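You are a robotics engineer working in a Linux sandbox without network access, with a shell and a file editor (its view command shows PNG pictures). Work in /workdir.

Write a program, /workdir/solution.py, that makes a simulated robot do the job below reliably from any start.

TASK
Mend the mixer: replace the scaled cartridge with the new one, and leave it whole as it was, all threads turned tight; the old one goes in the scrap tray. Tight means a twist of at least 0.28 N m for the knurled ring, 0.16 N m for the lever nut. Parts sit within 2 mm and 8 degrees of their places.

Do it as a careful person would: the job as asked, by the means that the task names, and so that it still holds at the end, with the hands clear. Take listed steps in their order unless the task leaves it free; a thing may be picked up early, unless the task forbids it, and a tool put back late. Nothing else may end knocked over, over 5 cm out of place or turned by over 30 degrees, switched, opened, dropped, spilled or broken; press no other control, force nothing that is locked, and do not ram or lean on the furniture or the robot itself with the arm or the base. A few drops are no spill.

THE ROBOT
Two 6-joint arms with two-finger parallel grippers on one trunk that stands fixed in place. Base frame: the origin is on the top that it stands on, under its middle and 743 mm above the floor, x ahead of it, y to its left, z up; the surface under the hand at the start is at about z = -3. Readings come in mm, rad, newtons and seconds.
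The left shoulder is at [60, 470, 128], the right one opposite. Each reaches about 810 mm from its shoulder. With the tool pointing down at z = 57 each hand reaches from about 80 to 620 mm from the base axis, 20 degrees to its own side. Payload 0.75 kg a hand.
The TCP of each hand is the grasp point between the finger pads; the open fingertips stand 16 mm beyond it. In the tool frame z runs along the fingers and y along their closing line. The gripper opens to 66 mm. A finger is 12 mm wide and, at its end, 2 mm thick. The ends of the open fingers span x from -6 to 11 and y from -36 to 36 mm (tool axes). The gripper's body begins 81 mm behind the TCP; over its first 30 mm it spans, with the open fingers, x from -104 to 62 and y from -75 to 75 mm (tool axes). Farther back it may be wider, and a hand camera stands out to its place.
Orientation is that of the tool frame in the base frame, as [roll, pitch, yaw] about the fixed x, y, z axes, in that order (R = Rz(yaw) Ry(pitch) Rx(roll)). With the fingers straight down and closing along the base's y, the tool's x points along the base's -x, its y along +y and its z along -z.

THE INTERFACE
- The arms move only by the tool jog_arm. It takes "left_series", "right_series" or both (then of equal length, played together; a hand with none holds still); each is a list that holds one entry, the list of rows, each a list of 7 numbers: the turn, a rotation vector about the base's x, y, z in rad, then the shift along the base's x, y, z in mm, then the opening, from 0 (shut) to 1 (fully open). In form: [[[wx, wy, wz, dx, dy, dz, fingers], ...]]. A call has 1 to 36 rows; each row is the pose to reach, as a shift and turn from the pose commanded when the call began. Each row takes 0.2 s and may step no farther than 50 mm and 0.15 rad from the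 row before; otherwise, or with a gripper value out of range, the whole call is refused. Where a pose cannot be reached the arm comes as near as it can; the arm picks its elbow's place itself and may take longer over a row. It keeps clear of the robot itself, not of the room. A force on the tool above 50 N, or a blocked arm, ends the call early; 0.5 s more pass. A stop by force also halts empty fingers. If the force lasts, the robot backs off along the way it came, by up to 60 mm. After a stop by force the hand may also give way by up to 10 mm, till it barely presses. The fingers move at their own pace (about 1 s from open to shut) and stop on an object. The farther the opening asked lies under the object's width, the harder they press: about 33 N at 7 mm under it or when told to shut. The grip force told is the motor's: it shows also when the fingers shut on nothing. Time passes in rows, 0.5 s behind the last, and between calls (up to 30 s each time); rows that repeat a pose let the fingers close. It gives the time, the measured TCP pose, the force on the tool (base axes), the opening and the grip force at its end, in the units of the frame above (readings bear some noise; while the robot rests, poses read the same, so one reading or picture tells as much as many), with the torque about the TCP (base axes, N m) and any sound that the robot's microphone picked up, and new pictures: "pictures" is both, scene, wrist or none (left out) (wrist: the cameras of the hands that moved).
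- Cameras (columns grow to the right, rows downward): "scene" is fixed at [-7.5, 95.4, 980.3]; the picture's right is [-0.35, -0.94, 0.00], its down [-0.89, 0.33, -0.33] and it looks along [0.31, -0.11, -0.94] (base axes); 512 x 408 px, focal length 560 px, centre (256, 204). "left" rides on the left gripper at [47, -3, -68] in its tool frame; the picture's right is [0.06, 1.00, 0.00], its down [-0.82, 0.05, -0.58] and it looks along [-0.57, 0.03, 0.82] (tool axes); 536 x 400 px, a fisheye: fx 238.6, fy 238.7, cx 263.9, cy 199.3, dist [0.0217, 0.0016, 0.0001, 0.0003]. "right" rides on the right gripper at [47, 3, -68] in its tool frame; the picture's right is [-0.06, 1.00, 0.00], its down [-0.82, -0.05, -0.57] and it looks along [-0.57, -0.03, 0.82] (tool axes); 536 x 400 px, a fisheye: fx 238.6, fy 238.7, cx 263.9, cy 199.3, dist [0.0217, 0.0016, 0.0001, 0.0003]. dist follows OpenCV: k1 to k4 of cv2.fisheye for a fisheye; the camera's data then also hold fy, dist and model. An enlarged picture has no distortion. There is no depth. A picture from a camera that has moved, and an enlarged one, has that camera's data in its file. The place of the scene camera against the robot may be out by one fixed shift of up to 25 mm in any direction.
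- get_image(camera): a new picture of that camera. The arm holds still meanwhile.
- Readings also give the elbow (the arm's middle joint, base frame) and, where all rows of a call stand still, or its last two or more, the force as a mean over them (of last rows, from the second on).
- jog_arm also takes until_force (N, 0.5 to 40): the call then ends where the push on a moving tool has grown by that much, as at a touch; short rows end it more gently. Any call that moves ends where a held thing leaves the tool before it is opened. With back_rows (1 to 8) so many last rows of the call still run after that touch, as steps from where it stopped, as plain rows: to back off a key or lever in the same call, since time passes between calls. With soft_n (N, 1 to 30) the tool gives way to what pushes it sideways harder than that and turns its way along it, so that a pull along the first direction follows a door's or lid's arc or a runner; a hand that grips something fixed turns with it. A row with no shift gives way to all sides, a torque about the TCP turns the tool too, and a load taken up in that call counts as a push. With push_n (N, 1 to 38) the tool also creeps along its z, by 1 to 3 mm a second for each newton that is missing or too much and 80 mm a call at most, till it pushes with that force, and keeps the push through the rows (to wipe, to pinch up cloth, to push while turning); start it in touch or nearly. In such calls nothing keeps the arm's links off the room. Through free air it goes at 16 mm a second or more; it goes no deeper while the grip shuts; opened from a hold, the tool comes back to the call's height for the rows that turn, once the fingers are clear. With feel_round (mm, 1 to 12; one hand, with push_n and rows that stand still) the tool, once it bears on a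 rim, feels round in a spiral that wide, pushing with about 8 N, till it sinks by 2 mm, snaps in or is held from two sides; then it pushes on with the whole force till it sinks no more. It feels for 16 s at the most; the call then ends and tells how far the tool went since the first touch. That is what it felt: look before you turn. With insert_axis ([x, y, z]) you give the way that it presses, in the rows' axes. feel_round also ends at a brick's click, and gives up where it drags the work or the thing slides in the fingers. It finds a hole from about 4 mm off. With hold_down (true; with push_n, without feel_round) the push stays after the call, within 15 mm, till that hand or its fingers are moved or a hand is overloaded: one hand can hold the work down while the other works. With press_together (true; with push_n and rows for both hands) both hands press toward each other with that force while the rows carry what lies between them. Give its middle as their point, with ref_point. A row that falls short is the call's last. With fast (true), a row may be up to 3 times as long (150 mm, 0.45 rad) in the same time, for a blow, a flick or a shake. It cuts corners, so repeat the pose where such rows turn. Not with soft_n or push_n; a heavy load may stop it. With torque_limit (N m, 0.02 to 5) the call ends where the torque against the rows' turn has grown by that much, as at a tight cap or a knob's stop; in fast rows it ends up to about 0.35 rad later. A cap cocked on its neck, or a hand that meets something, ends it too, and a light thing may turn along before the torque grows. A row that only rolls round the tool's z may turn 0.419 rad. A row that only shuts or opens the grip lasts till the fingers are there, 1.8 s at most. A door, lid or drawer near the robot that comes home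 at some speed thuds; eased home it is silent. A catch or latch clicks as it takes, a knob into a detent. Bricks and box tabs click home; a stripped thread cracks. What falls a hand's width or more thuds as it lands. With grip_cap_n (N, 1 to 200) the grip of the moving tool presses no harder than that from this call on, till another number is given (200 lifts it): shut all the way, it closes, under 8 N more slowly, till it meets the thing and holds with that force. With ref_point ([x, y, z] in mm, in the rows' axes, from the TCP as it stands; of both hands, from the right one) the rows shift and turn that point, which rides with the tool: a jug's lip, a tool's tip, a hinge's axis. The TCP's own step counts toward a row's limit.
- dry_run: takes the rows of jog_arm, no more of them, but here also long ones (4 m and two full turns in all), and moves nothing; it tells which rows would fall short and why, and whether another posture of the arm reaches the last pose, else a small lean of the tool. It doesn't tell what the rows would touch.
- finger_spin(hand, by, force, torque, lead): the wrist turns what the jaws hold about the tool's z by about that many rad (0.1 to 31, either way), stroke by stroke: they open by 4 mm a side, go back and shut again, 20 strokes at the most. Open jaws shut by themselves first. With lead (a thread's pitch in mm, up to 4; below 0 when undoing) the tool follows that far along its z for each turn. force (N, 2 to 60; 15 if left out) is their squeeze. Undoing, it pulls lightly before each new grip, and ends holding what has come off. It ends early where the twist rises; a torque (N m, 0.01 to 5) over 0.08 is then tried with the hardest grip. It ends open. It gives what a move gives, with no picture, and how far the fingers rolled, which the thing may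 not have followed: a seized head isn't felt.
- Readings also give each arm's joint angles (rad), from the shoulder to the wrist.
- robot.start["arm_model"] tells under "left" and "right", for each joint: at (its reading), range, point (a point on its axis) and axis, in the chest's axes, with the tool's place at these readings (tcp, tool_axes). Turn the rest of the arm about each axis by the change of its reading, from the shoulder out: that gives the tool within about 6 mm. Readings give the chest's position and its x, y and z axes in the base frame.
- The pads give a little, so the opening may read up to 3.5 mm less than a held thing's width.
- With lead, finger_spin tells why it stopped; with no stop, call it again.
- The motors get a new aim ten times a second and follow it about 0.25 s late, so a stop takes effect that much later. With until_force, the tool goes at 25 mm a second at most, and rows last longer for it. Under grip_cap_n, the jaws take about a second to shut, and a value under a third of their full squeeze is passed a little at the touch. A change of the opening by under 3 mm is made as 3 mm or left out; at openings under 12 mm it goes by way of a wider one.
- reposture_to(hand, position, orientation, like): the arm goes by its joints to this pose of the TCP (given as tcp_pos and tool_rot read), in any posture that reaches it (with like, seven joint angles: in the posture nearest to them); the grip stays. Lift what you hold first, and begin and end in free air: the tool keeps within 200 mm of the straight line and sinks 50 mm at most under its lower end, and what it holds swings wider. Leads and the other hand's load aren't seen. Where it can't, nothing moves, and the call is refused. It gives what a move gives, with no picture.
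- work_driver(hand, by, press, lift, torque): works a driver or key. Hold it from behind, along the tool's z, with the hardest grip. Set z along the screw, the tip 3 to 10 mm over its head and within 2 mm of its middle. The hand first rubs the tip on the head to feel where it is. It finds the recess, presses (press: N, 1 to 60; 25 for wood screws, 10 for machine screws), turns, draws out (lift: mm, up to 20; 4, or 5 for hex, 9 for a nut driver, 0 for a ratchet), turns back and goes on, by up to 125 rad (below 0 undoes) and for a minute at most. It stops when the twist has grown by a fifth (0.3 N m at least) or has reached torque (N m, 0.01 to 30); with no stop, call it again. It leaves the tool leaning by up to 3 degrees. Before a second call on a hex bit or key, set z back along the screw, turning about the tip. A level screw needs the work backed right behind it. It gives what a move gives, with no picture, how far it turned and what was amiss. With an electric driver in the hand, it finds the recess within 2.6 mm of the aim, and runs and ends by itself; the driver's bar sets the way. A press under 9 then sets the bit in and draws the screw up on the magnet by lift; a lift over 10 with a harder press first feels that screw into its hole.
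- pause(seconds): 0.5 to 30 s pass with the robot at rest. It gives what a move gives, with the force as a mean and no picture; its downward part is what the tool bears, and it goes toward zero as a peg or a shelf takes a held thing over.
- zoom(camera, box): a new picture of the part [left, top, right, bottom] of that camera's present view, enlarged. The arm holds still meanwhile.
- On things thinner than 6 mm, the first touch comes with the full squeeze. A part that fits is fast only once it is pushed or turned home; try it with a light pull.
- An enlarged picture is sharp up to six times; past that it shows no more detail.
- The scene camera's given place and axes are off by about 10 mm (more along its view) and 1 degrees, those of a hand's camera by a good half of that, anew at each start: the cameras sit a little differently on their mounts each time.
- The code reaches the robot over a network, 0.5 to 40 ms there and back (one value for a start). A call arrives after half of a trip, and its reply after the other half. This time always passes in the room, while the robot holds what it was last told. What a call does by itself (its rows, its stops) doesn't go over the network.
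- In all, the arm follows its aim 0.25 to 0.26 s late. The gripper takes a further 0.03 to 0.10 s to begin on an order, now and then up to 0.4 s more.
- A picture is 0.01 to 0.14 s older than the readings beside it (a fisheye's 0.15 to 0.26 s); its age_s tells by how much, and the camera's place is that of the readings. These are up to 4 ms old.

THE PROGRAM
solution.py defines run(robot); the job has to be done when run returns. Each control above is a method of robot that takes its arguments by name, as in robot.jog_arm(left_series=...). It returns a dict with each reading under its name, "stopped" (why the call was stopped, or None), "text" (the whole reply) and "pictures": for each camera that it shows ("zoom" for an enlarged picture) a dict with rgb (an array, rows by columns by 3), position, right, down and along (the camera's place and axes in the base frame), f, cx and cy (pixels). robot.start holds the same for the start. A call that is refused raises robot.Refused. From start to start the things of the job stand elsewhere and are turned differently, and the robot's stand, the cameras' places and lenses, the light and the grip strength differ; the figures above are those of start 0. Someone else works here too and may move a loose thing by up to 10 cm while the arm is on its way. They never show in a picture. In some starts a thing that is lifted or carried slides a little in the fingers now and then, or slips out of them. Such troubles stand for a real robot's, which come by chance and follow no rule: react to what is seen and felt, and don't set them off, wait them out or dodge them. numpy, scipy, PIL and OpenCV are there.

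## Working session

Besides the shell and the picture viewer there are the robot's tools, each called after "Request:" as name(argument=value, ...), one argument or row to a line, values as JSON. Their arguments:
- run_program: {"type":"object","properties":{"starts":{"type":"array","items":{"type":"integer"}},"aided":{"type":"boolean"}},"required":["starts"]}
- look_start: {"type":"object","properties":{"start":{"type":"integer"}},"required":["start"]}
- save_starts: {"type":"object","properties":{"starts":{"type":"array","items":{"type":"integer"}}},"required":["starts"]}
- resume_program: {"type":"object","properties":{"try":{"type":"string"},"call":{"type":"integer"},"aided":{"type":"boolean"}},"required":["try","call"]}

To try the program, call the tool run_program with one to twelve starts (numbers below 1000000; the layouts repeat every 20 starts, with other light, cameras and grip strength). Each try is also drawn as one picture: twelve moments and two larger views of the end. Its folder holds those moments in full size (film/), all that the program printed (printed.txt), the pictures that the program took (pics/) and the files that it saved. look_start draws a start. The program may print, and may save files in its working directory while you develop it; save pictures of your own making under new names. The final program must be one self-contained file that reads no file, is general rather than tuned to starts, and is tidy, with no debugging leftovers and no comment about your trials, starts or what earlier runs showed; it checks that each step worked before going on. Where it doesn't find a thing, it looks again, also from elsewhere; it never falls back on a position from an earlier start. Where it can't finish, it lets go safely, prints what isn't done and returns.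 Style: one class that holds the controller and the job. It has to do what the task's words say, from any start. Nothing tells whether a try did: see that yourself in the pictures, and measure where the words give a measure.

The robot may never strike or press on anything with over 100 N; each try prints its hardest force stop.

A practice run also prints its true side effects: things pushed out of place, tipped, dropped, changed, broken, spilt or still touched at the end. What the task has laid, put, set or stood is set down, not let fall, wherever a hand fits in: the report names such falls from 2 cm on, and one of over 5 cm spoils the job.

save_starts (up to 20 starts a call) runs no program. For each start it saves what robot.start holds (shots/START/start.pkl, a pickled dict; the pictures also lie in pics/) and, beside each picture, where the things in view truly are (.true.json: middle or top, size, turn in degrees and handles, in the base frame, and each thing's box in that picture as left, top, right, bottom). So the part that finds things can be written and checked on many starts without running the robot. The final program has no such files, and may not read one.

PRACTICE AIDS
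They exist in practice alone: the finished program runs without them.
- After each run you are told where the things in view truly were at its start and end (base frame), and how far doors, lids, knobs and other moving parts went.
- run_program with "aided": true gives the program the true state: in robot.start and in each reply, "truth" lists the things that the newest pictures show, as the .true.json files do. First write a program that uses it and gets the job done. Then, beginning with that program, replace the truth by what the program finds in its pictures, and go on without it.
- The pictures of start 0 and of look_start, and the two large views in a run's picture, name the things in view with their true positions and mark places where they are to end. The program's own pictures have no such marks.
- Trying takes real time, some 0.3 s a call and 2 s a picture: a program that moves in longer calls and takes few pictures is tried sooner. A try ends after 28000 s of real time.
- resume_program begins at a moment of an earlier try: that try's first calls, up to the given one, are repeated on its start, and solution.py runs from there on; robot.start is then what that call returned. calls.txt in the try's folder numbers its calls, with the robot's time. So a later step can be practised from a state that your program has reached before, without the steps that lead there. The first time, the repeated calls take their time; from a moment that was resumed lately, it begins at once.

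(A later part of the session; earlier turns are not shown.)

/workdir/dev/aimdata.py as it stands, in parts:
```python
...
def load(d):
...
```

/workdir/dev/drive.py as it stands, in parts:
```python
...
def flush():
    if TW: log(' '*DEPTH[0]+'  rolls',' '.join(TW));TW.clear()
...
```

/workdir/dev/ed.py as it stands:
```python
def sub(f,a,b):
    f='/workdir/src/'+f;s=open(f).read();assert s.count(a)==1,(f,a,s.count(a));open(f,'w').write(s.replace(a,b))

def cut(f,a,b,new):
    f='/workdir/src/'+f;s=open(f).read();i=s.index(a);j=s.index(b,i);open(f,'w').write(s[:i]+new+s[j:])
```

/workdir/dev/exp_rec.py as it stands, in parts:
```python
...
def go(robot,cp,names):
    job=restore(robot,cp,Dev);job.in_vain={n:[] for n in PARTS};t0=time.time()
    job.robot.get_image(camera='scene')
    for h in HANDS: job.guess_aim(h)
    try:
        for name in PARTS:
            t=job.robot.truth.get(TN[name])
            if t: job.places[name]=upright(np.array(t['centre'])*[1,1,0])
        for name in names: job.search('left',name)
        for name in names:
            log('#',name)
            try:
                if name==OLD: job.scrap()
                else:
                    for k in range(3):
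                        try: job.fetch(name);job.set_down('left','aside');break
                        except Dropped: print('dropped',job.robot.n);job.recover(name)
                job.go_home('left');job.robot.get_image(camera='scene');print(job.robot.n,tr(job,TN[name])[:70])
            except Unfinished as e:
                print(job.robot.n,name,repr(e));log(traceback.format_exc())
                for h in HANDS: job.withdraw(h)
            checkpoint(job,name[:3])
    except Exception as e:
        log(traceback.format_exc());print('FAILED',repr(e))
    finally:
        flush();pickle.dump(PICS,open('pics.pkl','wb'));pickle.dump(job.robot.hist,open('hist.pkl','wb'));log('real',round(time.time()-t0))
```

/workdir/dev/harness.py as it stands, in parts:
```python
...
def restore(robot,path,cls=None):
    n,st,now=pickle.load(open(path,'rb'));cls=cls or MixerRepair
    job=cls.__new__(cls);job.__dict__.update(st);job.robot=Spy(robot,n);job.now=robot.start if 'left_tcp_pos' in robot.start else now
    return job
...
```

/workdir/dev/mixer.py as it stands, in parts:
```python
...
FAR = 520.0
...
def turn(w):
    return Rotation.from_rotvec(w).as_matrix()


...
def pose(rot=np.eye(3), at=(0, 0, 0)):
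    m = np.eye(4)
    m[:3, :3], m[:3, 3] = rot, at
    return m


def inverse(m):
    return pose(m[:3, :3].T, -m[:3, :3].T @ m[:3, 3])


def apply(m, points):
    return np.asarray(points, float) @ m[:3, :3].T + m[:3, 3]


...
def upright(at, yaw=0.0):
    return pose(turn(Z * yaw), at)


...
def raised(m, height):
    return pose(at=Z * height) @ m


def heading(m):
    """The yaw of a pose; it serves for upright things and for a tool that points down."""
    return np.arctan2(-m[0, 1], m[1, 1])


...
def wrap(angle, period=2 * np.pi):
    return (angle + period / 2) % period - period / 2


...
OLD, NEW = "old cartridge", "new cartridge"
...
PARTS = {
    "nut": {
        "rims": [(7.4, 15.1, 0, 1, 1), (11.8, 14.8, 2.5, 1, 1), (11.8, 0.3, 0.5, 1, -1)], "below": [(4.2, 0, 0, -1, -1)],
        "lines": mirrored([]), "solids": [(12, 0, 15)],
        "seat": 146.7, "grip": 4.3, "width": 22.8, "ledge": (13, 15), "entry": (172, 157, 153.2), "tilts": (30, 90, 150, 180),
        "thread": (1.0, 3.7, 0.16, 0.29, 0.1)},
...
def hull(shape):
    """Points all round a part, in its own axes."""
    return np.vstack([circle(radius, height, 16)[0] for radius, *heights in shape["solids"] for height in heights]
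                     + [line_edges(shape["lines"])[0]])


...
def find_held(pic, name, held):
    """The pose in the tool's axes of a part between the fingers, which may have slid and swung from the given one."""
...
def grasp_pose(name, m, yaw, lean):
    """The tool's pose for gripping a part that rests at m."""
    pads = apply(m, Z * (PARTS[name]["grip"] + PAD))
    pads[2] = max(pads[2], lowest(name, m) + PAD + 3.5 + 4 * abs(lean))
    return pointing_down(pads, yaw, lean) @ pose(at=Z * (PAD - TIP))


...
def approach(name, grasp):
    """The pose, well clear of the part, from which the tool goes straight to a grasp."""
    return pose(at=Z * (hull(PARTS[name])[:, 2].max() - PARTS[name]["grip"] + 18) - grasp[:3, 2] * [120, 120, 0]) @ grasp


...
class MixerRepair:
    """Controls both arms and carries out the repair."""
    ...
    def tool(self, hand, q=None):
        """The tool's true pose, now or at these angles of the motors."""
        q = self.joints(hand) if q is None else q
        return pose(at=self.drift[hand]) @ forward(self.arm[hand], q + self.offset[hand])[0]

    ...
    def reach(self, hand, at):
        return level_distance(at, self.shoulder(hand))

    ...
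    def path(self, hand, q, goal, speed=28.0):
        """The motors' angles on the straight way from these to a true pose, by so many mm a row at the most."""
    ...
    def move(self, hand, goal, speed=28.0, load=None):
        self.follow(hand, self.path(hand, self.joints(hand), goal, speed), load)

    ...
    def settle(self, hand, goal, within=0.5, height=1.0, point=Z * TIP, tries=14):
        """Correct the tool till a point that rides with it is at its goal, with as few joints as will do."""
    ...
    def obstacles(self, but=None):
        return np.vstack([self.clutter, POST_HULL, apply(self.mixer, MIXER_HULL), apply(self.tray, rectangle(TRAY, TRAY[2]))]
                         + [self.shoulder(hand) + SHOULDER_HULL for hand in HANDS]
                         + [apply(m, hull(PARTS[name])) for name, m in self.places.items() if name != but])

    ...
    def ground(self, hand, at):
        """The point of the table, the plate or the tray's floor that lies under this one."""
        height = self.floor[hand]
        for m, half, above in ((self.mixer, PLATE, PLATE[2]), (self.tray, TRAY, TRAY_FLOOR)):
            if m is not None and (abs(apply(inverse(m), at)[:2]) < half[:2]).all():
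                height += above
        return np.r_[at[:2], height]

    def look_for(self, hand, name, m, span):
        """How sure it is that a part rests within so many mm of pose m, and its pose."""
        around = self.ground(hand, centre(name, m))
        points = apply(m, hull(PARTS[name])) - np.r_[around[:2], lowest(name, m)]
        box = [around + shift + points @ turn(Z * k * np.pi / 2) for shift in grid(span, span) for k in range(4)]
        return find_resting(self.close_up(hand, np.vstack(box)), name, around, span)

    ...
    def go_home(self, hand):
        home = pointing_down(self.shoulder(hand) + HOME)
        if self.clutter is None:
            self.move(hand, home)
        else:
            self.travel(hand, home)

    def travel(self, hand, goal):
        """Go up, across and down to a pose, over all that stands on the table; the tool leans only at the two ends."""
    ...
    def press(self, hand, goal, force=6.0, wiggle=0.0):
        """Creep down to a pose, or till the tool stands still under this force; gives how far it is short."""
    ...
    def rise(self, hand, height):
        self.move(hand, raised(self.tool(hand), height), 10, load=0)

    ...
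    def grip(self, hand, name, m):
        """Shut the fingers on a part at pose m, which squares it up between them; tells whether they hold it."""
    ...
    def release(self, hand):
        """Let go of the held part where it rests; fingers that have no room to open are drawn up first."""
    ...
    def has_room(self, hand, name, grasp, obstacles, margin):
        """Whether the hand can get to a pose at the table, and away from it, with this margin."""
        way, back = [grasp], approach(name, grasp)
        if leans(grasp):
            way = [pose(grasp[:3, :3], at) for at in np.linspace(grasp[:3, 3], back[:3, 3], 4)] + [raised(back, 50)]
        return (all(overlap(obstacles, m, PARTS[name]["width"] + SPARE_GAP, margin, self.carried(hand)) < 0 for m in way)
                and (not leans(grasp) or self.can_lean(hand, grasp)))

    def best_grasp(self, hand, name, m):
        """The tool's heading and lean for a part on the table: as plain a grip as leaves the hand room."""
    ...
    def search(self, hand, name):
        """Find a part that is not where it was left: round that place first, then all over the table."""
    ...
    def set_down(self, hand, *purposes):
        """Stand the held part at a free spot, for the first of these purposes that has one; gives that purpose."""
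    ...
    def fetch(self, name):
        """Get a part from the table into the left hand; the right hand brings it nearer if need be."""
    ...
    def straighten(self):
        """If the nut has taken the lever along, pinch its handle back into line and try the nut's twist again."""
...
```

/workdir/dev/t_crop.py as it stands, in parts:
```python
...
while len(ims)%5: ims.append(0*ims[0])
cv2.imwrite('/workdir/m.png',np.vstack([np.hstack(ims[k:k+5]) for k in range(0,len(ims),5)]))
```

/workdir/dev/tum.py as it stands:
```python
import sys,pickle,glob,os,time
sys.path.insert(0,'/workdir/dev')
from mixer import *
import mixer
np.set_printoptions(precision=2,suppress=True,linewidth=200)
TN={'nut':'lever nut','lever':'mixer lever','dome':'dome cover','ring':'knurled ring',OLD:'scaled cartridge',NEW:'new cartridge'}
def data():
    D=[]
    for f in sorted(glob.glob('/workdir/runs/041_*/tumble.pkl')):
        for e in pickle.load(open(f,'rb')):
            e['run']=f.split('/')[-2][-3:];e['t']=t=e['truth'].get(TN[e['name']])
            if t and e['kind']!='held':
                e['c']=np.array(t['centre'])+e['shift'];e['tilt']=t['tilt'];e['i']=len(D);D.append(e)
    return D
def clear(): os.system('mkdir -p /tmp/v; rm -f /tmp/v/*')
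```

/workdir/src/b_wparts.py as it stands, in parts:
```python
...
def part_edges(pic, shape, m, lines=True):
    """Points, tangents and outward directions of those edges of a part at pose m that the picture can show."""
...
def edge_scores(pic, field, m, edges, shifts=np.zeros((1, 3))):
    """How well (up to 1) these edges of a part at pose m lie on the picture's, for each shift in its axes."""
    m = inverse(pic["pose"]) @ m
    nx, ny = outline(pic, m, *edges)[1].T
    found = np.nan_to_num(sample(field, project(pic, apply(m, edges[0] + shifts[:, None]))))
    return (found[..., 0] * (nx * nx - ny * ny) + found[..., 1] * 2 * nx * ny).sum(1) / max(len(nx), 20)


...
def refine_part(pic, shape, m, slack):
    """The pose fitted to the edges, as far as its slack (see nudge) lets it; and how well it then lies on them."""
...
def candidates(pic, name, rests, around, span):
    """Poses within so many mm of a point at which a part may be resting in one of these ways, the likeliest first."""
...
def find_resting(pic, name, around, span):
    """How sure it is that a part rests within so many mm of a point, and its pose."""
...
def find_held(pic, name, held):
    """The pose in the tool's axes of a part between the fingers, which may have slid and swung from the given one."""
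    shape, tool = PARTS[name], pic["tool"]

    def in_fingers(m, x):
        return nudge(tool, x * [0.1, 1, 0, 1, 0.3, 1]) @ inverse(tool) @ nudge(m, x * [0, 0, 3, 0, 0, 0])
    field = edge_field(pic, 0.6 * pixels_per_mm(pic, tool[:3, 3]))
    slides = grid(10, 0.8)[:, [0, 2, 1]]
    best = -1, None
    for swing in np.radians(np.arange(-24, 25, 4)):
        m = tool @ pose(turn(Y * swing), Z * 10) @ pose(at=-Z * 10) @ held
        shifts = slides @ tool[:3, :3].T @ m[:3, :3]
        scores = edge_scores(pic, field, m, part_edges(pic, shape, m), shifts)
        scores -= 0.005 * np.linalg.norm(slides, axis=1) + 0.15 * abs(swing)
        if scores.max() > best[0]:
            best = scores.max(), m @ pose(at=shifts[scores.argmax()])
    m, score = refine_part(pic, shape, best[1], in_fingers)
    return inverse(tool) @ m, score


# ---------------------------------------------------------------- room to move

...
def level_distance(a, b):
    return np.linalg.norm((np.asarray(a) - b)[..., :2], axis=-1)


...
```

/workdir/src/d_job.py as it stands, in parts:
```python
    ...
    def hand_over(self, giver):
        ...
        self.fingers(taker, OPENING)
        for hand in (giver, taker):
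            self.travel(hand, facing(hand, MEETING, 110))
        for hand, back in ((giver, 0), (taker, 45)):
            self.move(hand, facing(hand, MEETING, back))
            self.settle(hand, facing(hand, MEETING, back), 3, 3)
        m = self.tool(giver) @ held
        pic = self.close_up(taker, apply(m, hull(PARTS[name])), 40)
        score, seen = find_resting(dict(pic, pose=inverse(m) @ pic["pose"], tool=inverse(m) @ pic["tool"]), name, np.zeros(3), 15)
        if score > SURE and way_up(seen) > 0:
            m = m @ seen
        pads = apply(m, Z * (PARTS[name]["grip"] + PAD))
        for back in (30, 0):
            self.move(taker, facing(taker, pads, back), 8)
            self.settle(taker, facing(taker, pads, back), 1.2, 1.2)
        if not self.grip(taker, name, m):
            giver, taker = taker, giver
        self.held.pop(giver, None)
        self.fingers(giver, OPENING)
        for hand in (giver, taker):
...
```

```bash
cd /workdir && grep -A9 "\[755\] grip" runs/047_start519/log.txt | cut -c1-250; cat > dev/show.py <<'E'
from tum import *
P=pickle.load(open(f'/workdir/runs/{sys.argv[1]}/pics.pkl','rb'));ims=[]
for a in sys.argv[2:]:
    p=min(P,key=lambda p:abs(p['n']-int(a)));im=np.ascontiguousarray(p['pic']['rgb'][...,::-1]);s=420/max(im.shape);im=cv2.resize(im,None,fx=s,fy=s)
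    c=np.zeros((420,420,3),np.uint8);c[:im.shape[0],:im.shape[1]]=im;cv2.putText(c,str(p['n']),(3,14),0,.5,(0,255,255));ims.append(c)
cv2.imwrite('/workdir/m.png',np.hstack(ims))
E
cd dev; python3 show.py 047_start519 707 747 767
```

```text
 [755] grip left nut [119.3  24.9  -2.1]@-0/0 -> True tip [-135.7 -113.3    4.2] tilt [-0.4 -0.2] yaw -13.3 gap 22.7 grip 32.9 F [-0.3, 4.6, -0.4] Tz -0.01 held [-0.6  0.  21.2] pitch -0.3
[757] pick left nut -> True 
> set_down left aside
 [757] plan_spot left (aside) -> (aside, [372.  228.   -2.1], 1.34) 
 [762] spot_is_as_known left aside [372.  228.   -2.1] -> True 
   seen [-12.3   0.9  31. ] pitch 20.1 dyaw -0.0 score 0.62
 [765] look_at_held left -> False  held [-12.3   0.9  31. ] pitch 20.1
 [777] press left [372.7 227.2  19.2]@77/159 -> -0.17 tip [ 72.1 131.1   5.2] tilt [-20.6   0.4] yaw 88.6 gap 22.7 grip 33.7 F [-6.3, 3.0, 7.8] Tz 0.12
 [779] release left -> None tip [ 72.1 131.2   5.3] tilt [-20.6   0.4] yaw 88.6 gap 37.6 grip 0.1 F [1.6, -2.4, -1.8] Tz 0.04
[780] set_down left aside -> aside 
```

View /workdir/m.png

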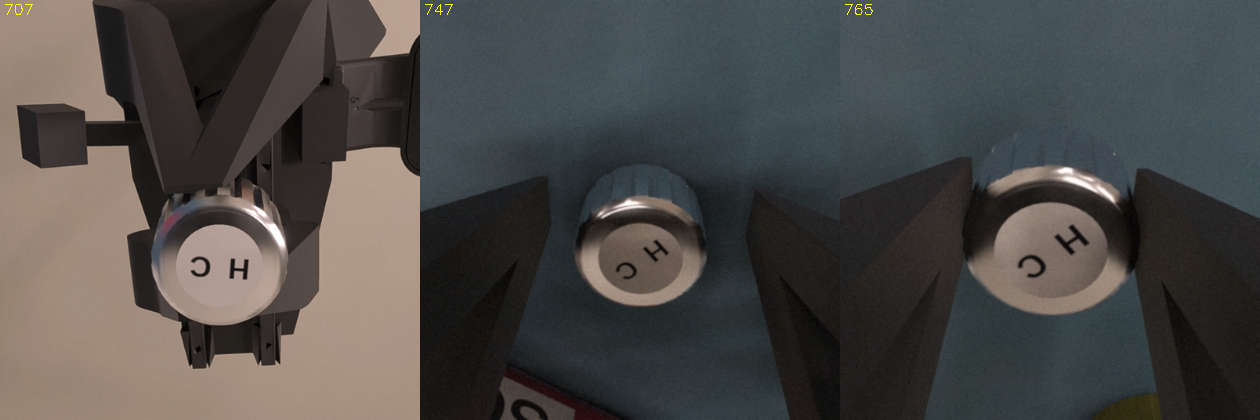

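```bash
cd /workdir/dev && cat > t_held.py <<'E'
from tum import *
import re
from multiprocessing import Pool
def one(d):
    P={p['n']:p['pic'] for p in pickle.load(open(d+'/pics.pkl','rb'))};out=[];L=open(d+'/log.txt').read().split('\n')
    for i,l in enumerate(L):
        if m:=re.search(r'\[(\d+)\] look_at_held',l):
            pic=P[int(m[1])];name,held=pic['held'];s,sc=find_held(pic,name,held)
            out.append((d[-12:],int(m[1]),name,sc,float(L[i-1].split()[-1]),np.r_[(s-held)[[0,2],3],np.degrees(s[0,2]-held[0,2])],L[i-1].strip()[:45]))
    return out
if __name__=='__main__':
    cv2.setNumThreads(1);R=sum(Pool(2).map(one,sorted(sum([glob.glob(f'/workdir/runs/{a}_*') for a in sys.argv[1:]],[])),1),[])
    for name in PARTS:
        r=[x for x in R if x[2]==name]
        print(name,len(r),np.percentile([x[3] for x in r],[0,10,50]),'logged',np.percentile([x[4] for x in r],[0,10,50]))
        for x in r:
            if (abs(x[5])>[3,4,4.5]).any() or x[3]<.55: print('    ',x[0],x[1],round(x[3],2),x[5].round(1),x[6])
E
python3 t_held.py 037 040 042 044 045 046 047
```

```text
nut 49 [0.62 0.81 0.85] logged [0.62 0.81 0.85]
     047_start519 765 0.62 [-11.6   9.8  20.4] seen [-12.3   0.9  31. ] pitch 20.1 dyaw -0.0
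lever 60 [0.71 0.76 0.84] logged [0.71 0.76 0.83]
     037_start203 215 0.82 [ 0.5 -0.7 -5.3] seen [ 0.3  0.1 19.5] pitch -5.5 dyaw -0.6 sc
     037_start204 217 0.86 [ 0.6 -0.7 -4.8] seen [ 1.4  0.2 19.5] pitch -4.8 dyaw 0.2 sco
     037_start205 213 0.91 [ 0.9 -0.2 -5.9] seen [ 1.   0.  20.1] pitch -6.1 dyaw 0.3 sco
     037_start206 226 0.81 [ 0.6 -1.1 -5.6] seen [ 0.4 -0.  17.7] pitch -5.6 dyaw -0.7 sc
     037_start207 207 0.82 [ 1.1 -1.8 -5.7] seen [ 1.5 -0.3 16.8] pitch -6.1 dyaw 0.2 sco
     037_start209 203 0.84 [ 1.9 -2.3 -9.7] seen [ 1.8  0.3 18. ] pitch -9.8 dyaw -0.5 sc
     037_start211 194 0.84 [-0.1 -0.7 -5. ] seen [ 0.7  0.1 18.6] pitch -5.1 dyaw 0.4 sco
     037_start211 708 0.87 [ 2.1 -1.3 -5.1] seen [ 2.2 -0.2 19.5] pitch -5.3 dyaw 1.0 sco
     037_start214 196 0.74 [ 0.2 -1.9 -5.8] seen [ 0.6  0.  18.5] pitch -6.3 dyaw 0.5 sco
     037_start216 210 0.73 [ 0.2 -0.6 -5.2] seen [-0.3  0.1 20.3] pitch -5.2 dyaw 0.5 sco
     037_start217 216 0.89 [ 0.3 -0.8 -5.3] seen [ 0.9  0.1 19.7] pitch -5.8 dyaw 0.2 sco
     037_start217 944 0.84 [ 1.4 -0.2 -5.4] seen [ 1.5  0.1 19.9] pitch -5.7 dyaw 0.6 sco
     040_start302 214 0.79 [ 1.5 -2.5 -5.9] seen [ 2.3 -0.1 16.6] pitch -6.2 dyaw -0.8 sc
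     040_start305 210 0.87 [ 0.4 -0.5 -5. ] seen [-0.1 -0.3 20.2] pitch -5.2 dyaw 0.3 sco
     040_start308 205 0.86 [ 0.9 -1.4 -5.5] seen [ 0.5 -0.1 20.3] pitch -5.6 dyaw -0.5 sc
     040_start313 216 0.71 [ 0.1 -1.1 -5.4] seen [-0.1 -0.4 18.1] pitch -5.6 dyaw 0.5 sco
     040_start403 223 0.82 [ 0.8 -0.7 -5.3] seen [ 1.   0.1 19.1] pitch -5.4 dyaw -0.7 sc
     040_start406 226 0.82 [ 0.  -0.9 -4.6] seen [-0.4  0.1 19.6] pitch -4.3 dyaw -0.4 sc
     040_start407 226 0.76 [ 0.9 -1.6 -5.7] seen [ 1.1  0.1 18.7] pitch -5.8 dyaw -0.7 sc
     040_start409 209 0.82 [ 0.9 -2.3 -5.8] seen [ 1.1  0.2 18.6] pitch -5.9 dyaw -0.5 sc
     040_start411 211 0.82 [ 0.7 -2.1 -5.5] seen [ 0.6  0.1 18.8] pitch -5.6 dyaw -0.5 sc
     040_start412 207 0.8 [ 0.7 -0.8 -5.4] seen [ 0.7  0.1 19.8] pitch -5.5 dyaw 0.1 sco
     040_start414 197 0.82 [ 0.5 -1.6 -5.6] seen [ 0.7  0.  18.6] pitch -6.0 dyaw -0.5 sc
     040_start417 222 0.83 [ 0.8 -1.7 -5.6] seen [ 1.   0.  18.4] pitch -6.1 dyaw 0.1 sco
     047_start519 828 0.77 [ 2.  -4.2 -1.2] seen [ 2.2  0.2 16.3] pitch -1.6 dyaw 0.2 sco
dome 51 [0.78 0.82 0.87] logged [0.78 0.82 0.87]
ring 58 [0.82 0.84 0.9 ] logged [0.81 0.84 0.89]
     037_start209 346 0.91 [  1.3 -11.1  18.1] seen [-0.5  0.  15.6] pitch 20.6 dyaw -0.0 sc
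old cartridge 48 [0.59 0.64 0.73] logged [0.58 0.64 0.71]
new cartridge 37 [0.72 0.77 0.81] logged [0.7  0.77 0.82]
```

```bash
cd /workdir && PYTHONPATH=dev python3 - <<'E'
from ed import sub,cut
f='b_wparts.py'
cut(f,'    best = -1, None\n    for swing','# ---------------------------------------------------------------- room','''    starts = []
    for swing in np.radians(sorted(np.arange(-24, 25, 4), key=abs)):
        m = tool @ pose(turn(Y * swing), Z * 10) @ pose(at=-Z * 10) @ held
        shifts = slides @ tool[:3, :3].T @ m[:3, :3]
        scores = edge_scores(pic, field, m, part_edges(pic, shape, m), shifts)
        scores -= 0.005 * np.linalg.norm(slides, axis=1) + 0.15 * abs(swing)
        starts.append((scores.max(), m @ pose(at=shifts[scores.argmax()])))
    fits = [refine_part(pic, shape, m, in_fingers) for m in (tool @ held, starts[0][1], max(starts, key=itemgetter(0))[1])]
    m, score = max(fits, key=itemgetter(1))
    return inverse(tool) @ m, score


''')
cut('d_job.py','        score, seen = find_resting(dict(pic','        pads = apply(m, Z','''        pic.update(pose=inverse(m) @ pic["pose"], tool=inverse(m) @ pic["tool"])
        m = m @ next((seen for seen in candidates(pic, name, [pose()], 0 * Z, 15) if level_distance(seen[:3, 3], 0) < 10), pose())
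''')
E
./build.sh; cd dev; python3 t_held.py 037 040 047 | grep -v "^ .* 037_start2[01][^9] \| 040_"; python3 - <<'E'
from tum import *
for r in glob.glob('/workdir/runs/04[2-7]*'):
    for p in pickle.load(open(r+'/pics.pkl','rb')):
        if 'around' in p and not np.any(p['around']): print(p['name'],p['found'][1][:3,3],[m[:2,3] for m in candidates(p['used'],p['name'],[pose()],0*Z,15)])
E
```

```text
nut 49 [0.76 0.81 0.85] logged [0.62 0.81 0.85]
lever 53 [0.73 0.77 0.84] logged [0.71 0.76 0.83]
     037_start209 203 0.84 [ 1.9 -2.3 -9.7] seen [ 1.8  0.3 18. ] pitch -9.8 dyaw -0.5 sc
     047_start519 828 0.78 [ 2.6 -4.9 -2.9] seen [ 2.2  0.2 16.3] pitch -1.6 dyaw 0.2 sco
dome 49 [0.78 0.81 0.87] logged [0.78 0.82 0.87]
ring 50 [0.82 0.84 0.89] logged [0.81 0.83 0.88]
     037_start209 346 0.91 [  1.3 -11.1  18.1] seen [-0.5  0.  15.6] pitch 20.6 dyaw -0.0 sc
old cartridge 48 [0.59 0.64 0.73] logged [0.58 0.64 0.71]
new cartridge 34 [0.72 0.78 0.83] logged [0.7  0.77 0.83]
lever [-2.39  2.98  0.  ] [array([-2.5,  2.5])]
lever [-3.64  2.57  0.  ] [array([-3.75,  1.25])]
ring [-4.08  1.75  0.  ] [array([-3.75,  1.25])]
ring [-2.98  3.53  0.  ] [array([-3.75,  3.75])]
dome [-4.14  3.03  0.  ] [array([-5. ,  2.5])]
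nut [-15.75 -13.52  15.84] [array([-1.25,  3.75])]
lever [-4.86  1.69  0.  ] [array([-3.75,  1.25])]
lever [-1.47  1.89  0.  ] [array([-1.25,  1.25])]
ring [2.42 0.16 0.  ] [array([2.5, 0. ])]
```

```bash
cd /workdir/dev && cat > t_room.py <<'E'
from tum import *
from multiprocessing import Pool
name=sys.argv[2];k={'ring':7,'dome':8,'lever':9,'nut':10,NEW:6}[name]
n,st,now=pickle.load(open(f'/workdir/runs/040_start{sys.argv[1]}/cp_{k}.pkl','rb'))
job=MixerRepair.__new__(MixerRepair);job.__dict__.update(st);job.now=now
ob=job.obstacles(but=name);low=ob[(ob[:,2]<job.floor['left']+(45 if name!=NEW else 95))]
def one(xy):
    at=job.ground('left',apply(job.mixer,[*xy,0]));m=upright(at,xy[0]*7+xy[1]*3)
    if abs(xy[0])<55 and abs(xy[1])<80 or level_distance(low,at).min()<PARTS[name]['solids'][0][0]+3: return ' '
    if name=='lever' and level_distance(low[:,None],apply(m,hull(PARTS[name]))).min()<5: return ' '
    try: yaw,lean=job.best_grasp('left' if job.reach('left',at)<FAR+10 else 'right',name,m)
    except Unfinished: return 'X'
    return {0:'.',.4:'+',-.3:'3',-.55:'5',-.75:'7'}[lean]
if __name__=='__main__':
    P=Pool(2);print(job.mixer[:3,3],{k:apply(inverse(job.mixer),v[:3,3])[:2].round() for k,v in job.places.items()})
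    for x in range(120,-200,-15): print(f'{x:4}',''.join(P.map(one,[(x,y) for y in range(200,-141,-10)])))
E
time python3 t_room.py 305 dome > /tmp/a.txt; python3 t_room.py 305 nut > /tmp/b.txt; python3 t_room.py 305 lever > /tmp/c.txt; head -1 /tmp/a.txt; paste <(tail -n+2 /tmp/a.txt) <(tail -n+2 /tmp/b.txt) <(tail -n+2 /tmp/c.txt)
```

```text
[320.21  71.41   2.25] {'nut': array([ 14., 143.]), 'lever': array([-69., 148.]), 'dome': array([ 55., 214.]), 'old cartridge': array([ 106., -259.]), 'new cartridge': array([0., 0.]), 'ring': array([0., 0.])}
 120 +++.....+........3.................	 120 ++.................................	 120    3.  3.3  .   3 .      . .   .  .
 105 ...................................	 105 ...................................	 105   ..  ... ..   . . . 7    . .  .   
  90 ..................33...............	  90 ................3.35...3...........	  90 ...  3 . ... .      3 +  .   . ..  
  75 ...........                   .....	  75 ..............33..XXX.XX5..........	  75 .. .3 3.. .                    . ..
  60 ..........                     ....	  60 ...........                   .....	  60 . ..  .  .                      . .
  45 ....     .                     ....	  45 ...........                   .....	  45 .. .     .                     . . 
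  30 ...                            ....	  30 ...........                   .....	  30 .                               . .
  15 ..                             ....	  15 ...........                   .....	  15  .                             ..  
   0 ...                            ....	   0 ...........                   .....	   0 ..                             3 ..
 -15 ....     .                     ....	 -15 ...........                   .....	 -15 ...      .                      ...
 -30 ...      .                     ....	 -30 ...........                   .....	 -30 .....   .                      3.. 
 -45 .                              ....	 -45 ...........                   .....	 -45  ...  ...                      .  .
 -60 .                              ....	 -60 ...........                   .....	 -60 ........ .                      ...
 -75 .                             .....	 -75 ...........+5577XXXXXXXX777++......	 -75 ......  ..                     .3..
 -90 .         ...55777XXX7775+55.......	 -90 ............++7+77XXXXX77+++.......	 -90 ..... .3.. .+3  3XX XX7  +5+ ..3. .
-105 ..        .....33377X775533........	-105 .............+++777XXX777+++.......	-105 ........3.... +++  XX7 5+++ .......
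-120 ...       .....33577775533.........	-120 .............335777777777+++.......	-120 ....... .3.. .+3  7X7 7X3 +53. ....
-135 ...       ......355575553..........	-135 ...............+37777777+++........	-135 ............... 35X5 755 .5.+......
-150 ...       .......3335533...........	-150 ................3377555++++........	-150 ..............33333X55+3+3+........
-165 ...       .........33..............	-165 .................3+35+++...........	-165 ................3.33++.+.+.........
-180 .....    ..........................	-180 ...................................	-180 ...................+...............
-195 ...................................	-195 ...................................	-195 ...................................
real	0m8.037s
user	0m14.540s
sys	0m0.065s
```

```bash
cd /workdir && grep "checkpoint 7" runs/040_start305/log.txt; cat > solution.py <<'E'
import sys; sys.path.insert(0,'/workdir/dev')
from exp_rec import *
def run(robot):
    job=restore(robot,'/workdir/runs/040_start305/cp_7.pkl',Dev);job.in_vain={n:[] for n in PARTS};job.doubt={h:.5 for h in HANDS};h='left'
    try:
        for name,xy in(('ring',(-88,14)),('dome',(-112,3)),('lever',(-95,35)),('nut',(-100,22))):
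            job.fetch(name);at=job.ground(h,apply(job.mixer,[*xy,0]))
            job.set_down(h,'aside');m=job.places[name];job.places[name]=m=job.look_for(h,name,m,15)[1]
            yaw,lean=job.best_grasp(h,'dome' if name=='lever' else name,upright(at))
            y0=heading(m)+np.pi*(abs(wrap(heading(m)-yaw))>1.57) if name=='lever' else yaw
            for d in(0,.3,-.3,.6,-.6,.9,-.9,1.3,-1.3,1.7,-1.7,2.2,-2.2,0):
                g=grasp_pose(name,m,y0+d,lean)
                if job.has_room(h,name,g,job.obstacles(but=name),5): break
            else: print('skip',name);job.fit(name);continue
            job.travel(h,approach(name,g));m=job.look_for(h,name,m,15)[1];g=grasp_pose(name,m,y0+d,lean);job.move(h,g,8);job.settle(h,g,1,1.2);assert job.grip(h,name,m);job.rise(h,30)
            g=grasp_pose(name,upright(at),yaw,lean);job.travel(h,approach(name,g));job.move(h,raised(g,8),8);job.press(h,raised(g,-5),3);job.release(h);job.move(h,approach(name,g),8);job.go_home(h)
            job.places[name]=m;job.robot.get_image(camera='scene');log('#### placed',name);print(tr(job,TN[name])[:60],at)
            job.fit(name)
        job.straighten();job.go_home(h)
    except Exception as e:
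        log(traceback.format_exc());print('FAILED',repr(e))
    finally:
        flush();pickle.dump(PICS,open('pics.pkl','wb'));pickle.dump(job.robot.hist,open('hist.pkl','wb'))
E
```

```text
== checkpoint 7 call 570 t 825.1
```

```bash
cd /workdir && ls && wc -l src/*.py dev/mixer.py && cat solution.py
```

```text
build.sh
dev
m.png
m1.png
m2.png
mont.py
pics
runs
shots
solution.py
src
start0
   287 src/a_geom.py
   124 src/b_vis.py
   337 src/b_wparts.py
   277 src/c_ctl.py
   706 src/d_job.py
  1731 dev/mixer.py
  3462 total
import sys; sys.path.insert(0,'/workdir/dev')
from exp_rec import *
def run(robot):
    job=restore(robot,'/workdir/runs/040_start305/cp_7.pkl',Dev);job.in_vain={n:[] for n in PARTS};job.doubt={h:.5 for h in HANDS};h='left'
    try:
        for name,xy in(('ring',(-88,14)),('dome',(-112,3)),('lever',(-95,35)),('nut',(-100,22))):
            job.fetch(name);at=job.ground(h,apply(job.mixer,[*xy,0]))
            job.set_down(h,'aside');m=job.places[name];job.places[name]=m=job.look_for(h,name,m,15)[1]
            yaw,lean=job.best_grasp(h,'dome' if name=='lever' else name,upright(at))
            y0=heading(m)+np.pi*(abs(wrap(heading(m)-yaw))>1.57) if name=='lever' else yaw
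            for d in(0,.3,-.3,.6,-.6,.9,-.9,1.3,-1.3,1.7,-1.7,2.2,-2.2,0):
                g=grasp_pose(name,m,y0+d,lean)
                if job.has_room(h,name,g,job.obstacles(but=name),5): break
            else: print('skip',name);job.fit(name);continue
            job.travel(h,approach(name,g));m=job.look_for(h,name,m,15)[1];g=grasp_pose(name,m,y0+d,lean);job.move(h,g,8);job.settle(h,g,1,1.2);assert job.grip(h,name,m);job.rise(h,30)
            g=grasp_pose(name,upright(at),yaw,lean);job.travel(h,approach(name,g));job.move(h,raised(g,8),8);job.press(h,raised(g,-5),3);job.release(h);job.move(h,approach(name,g),8);job.go_home(h)
            job.places[name]=m;job.robot.get_image(camera='scene');log('#### placed',name);print(tr(job,TN[name])[:60],at)
            job.fit(name)
        job.straighten();job.go_home(h)
    except Exception as e:
        log(traceback.format_exc());print('FAILED',repr(e))
    finally:
        flush();pickle.dump(PICS,open('pics.pkl','wb'));pickle.dump(job.robot.hist,open('hist.pkl','wb'))
```

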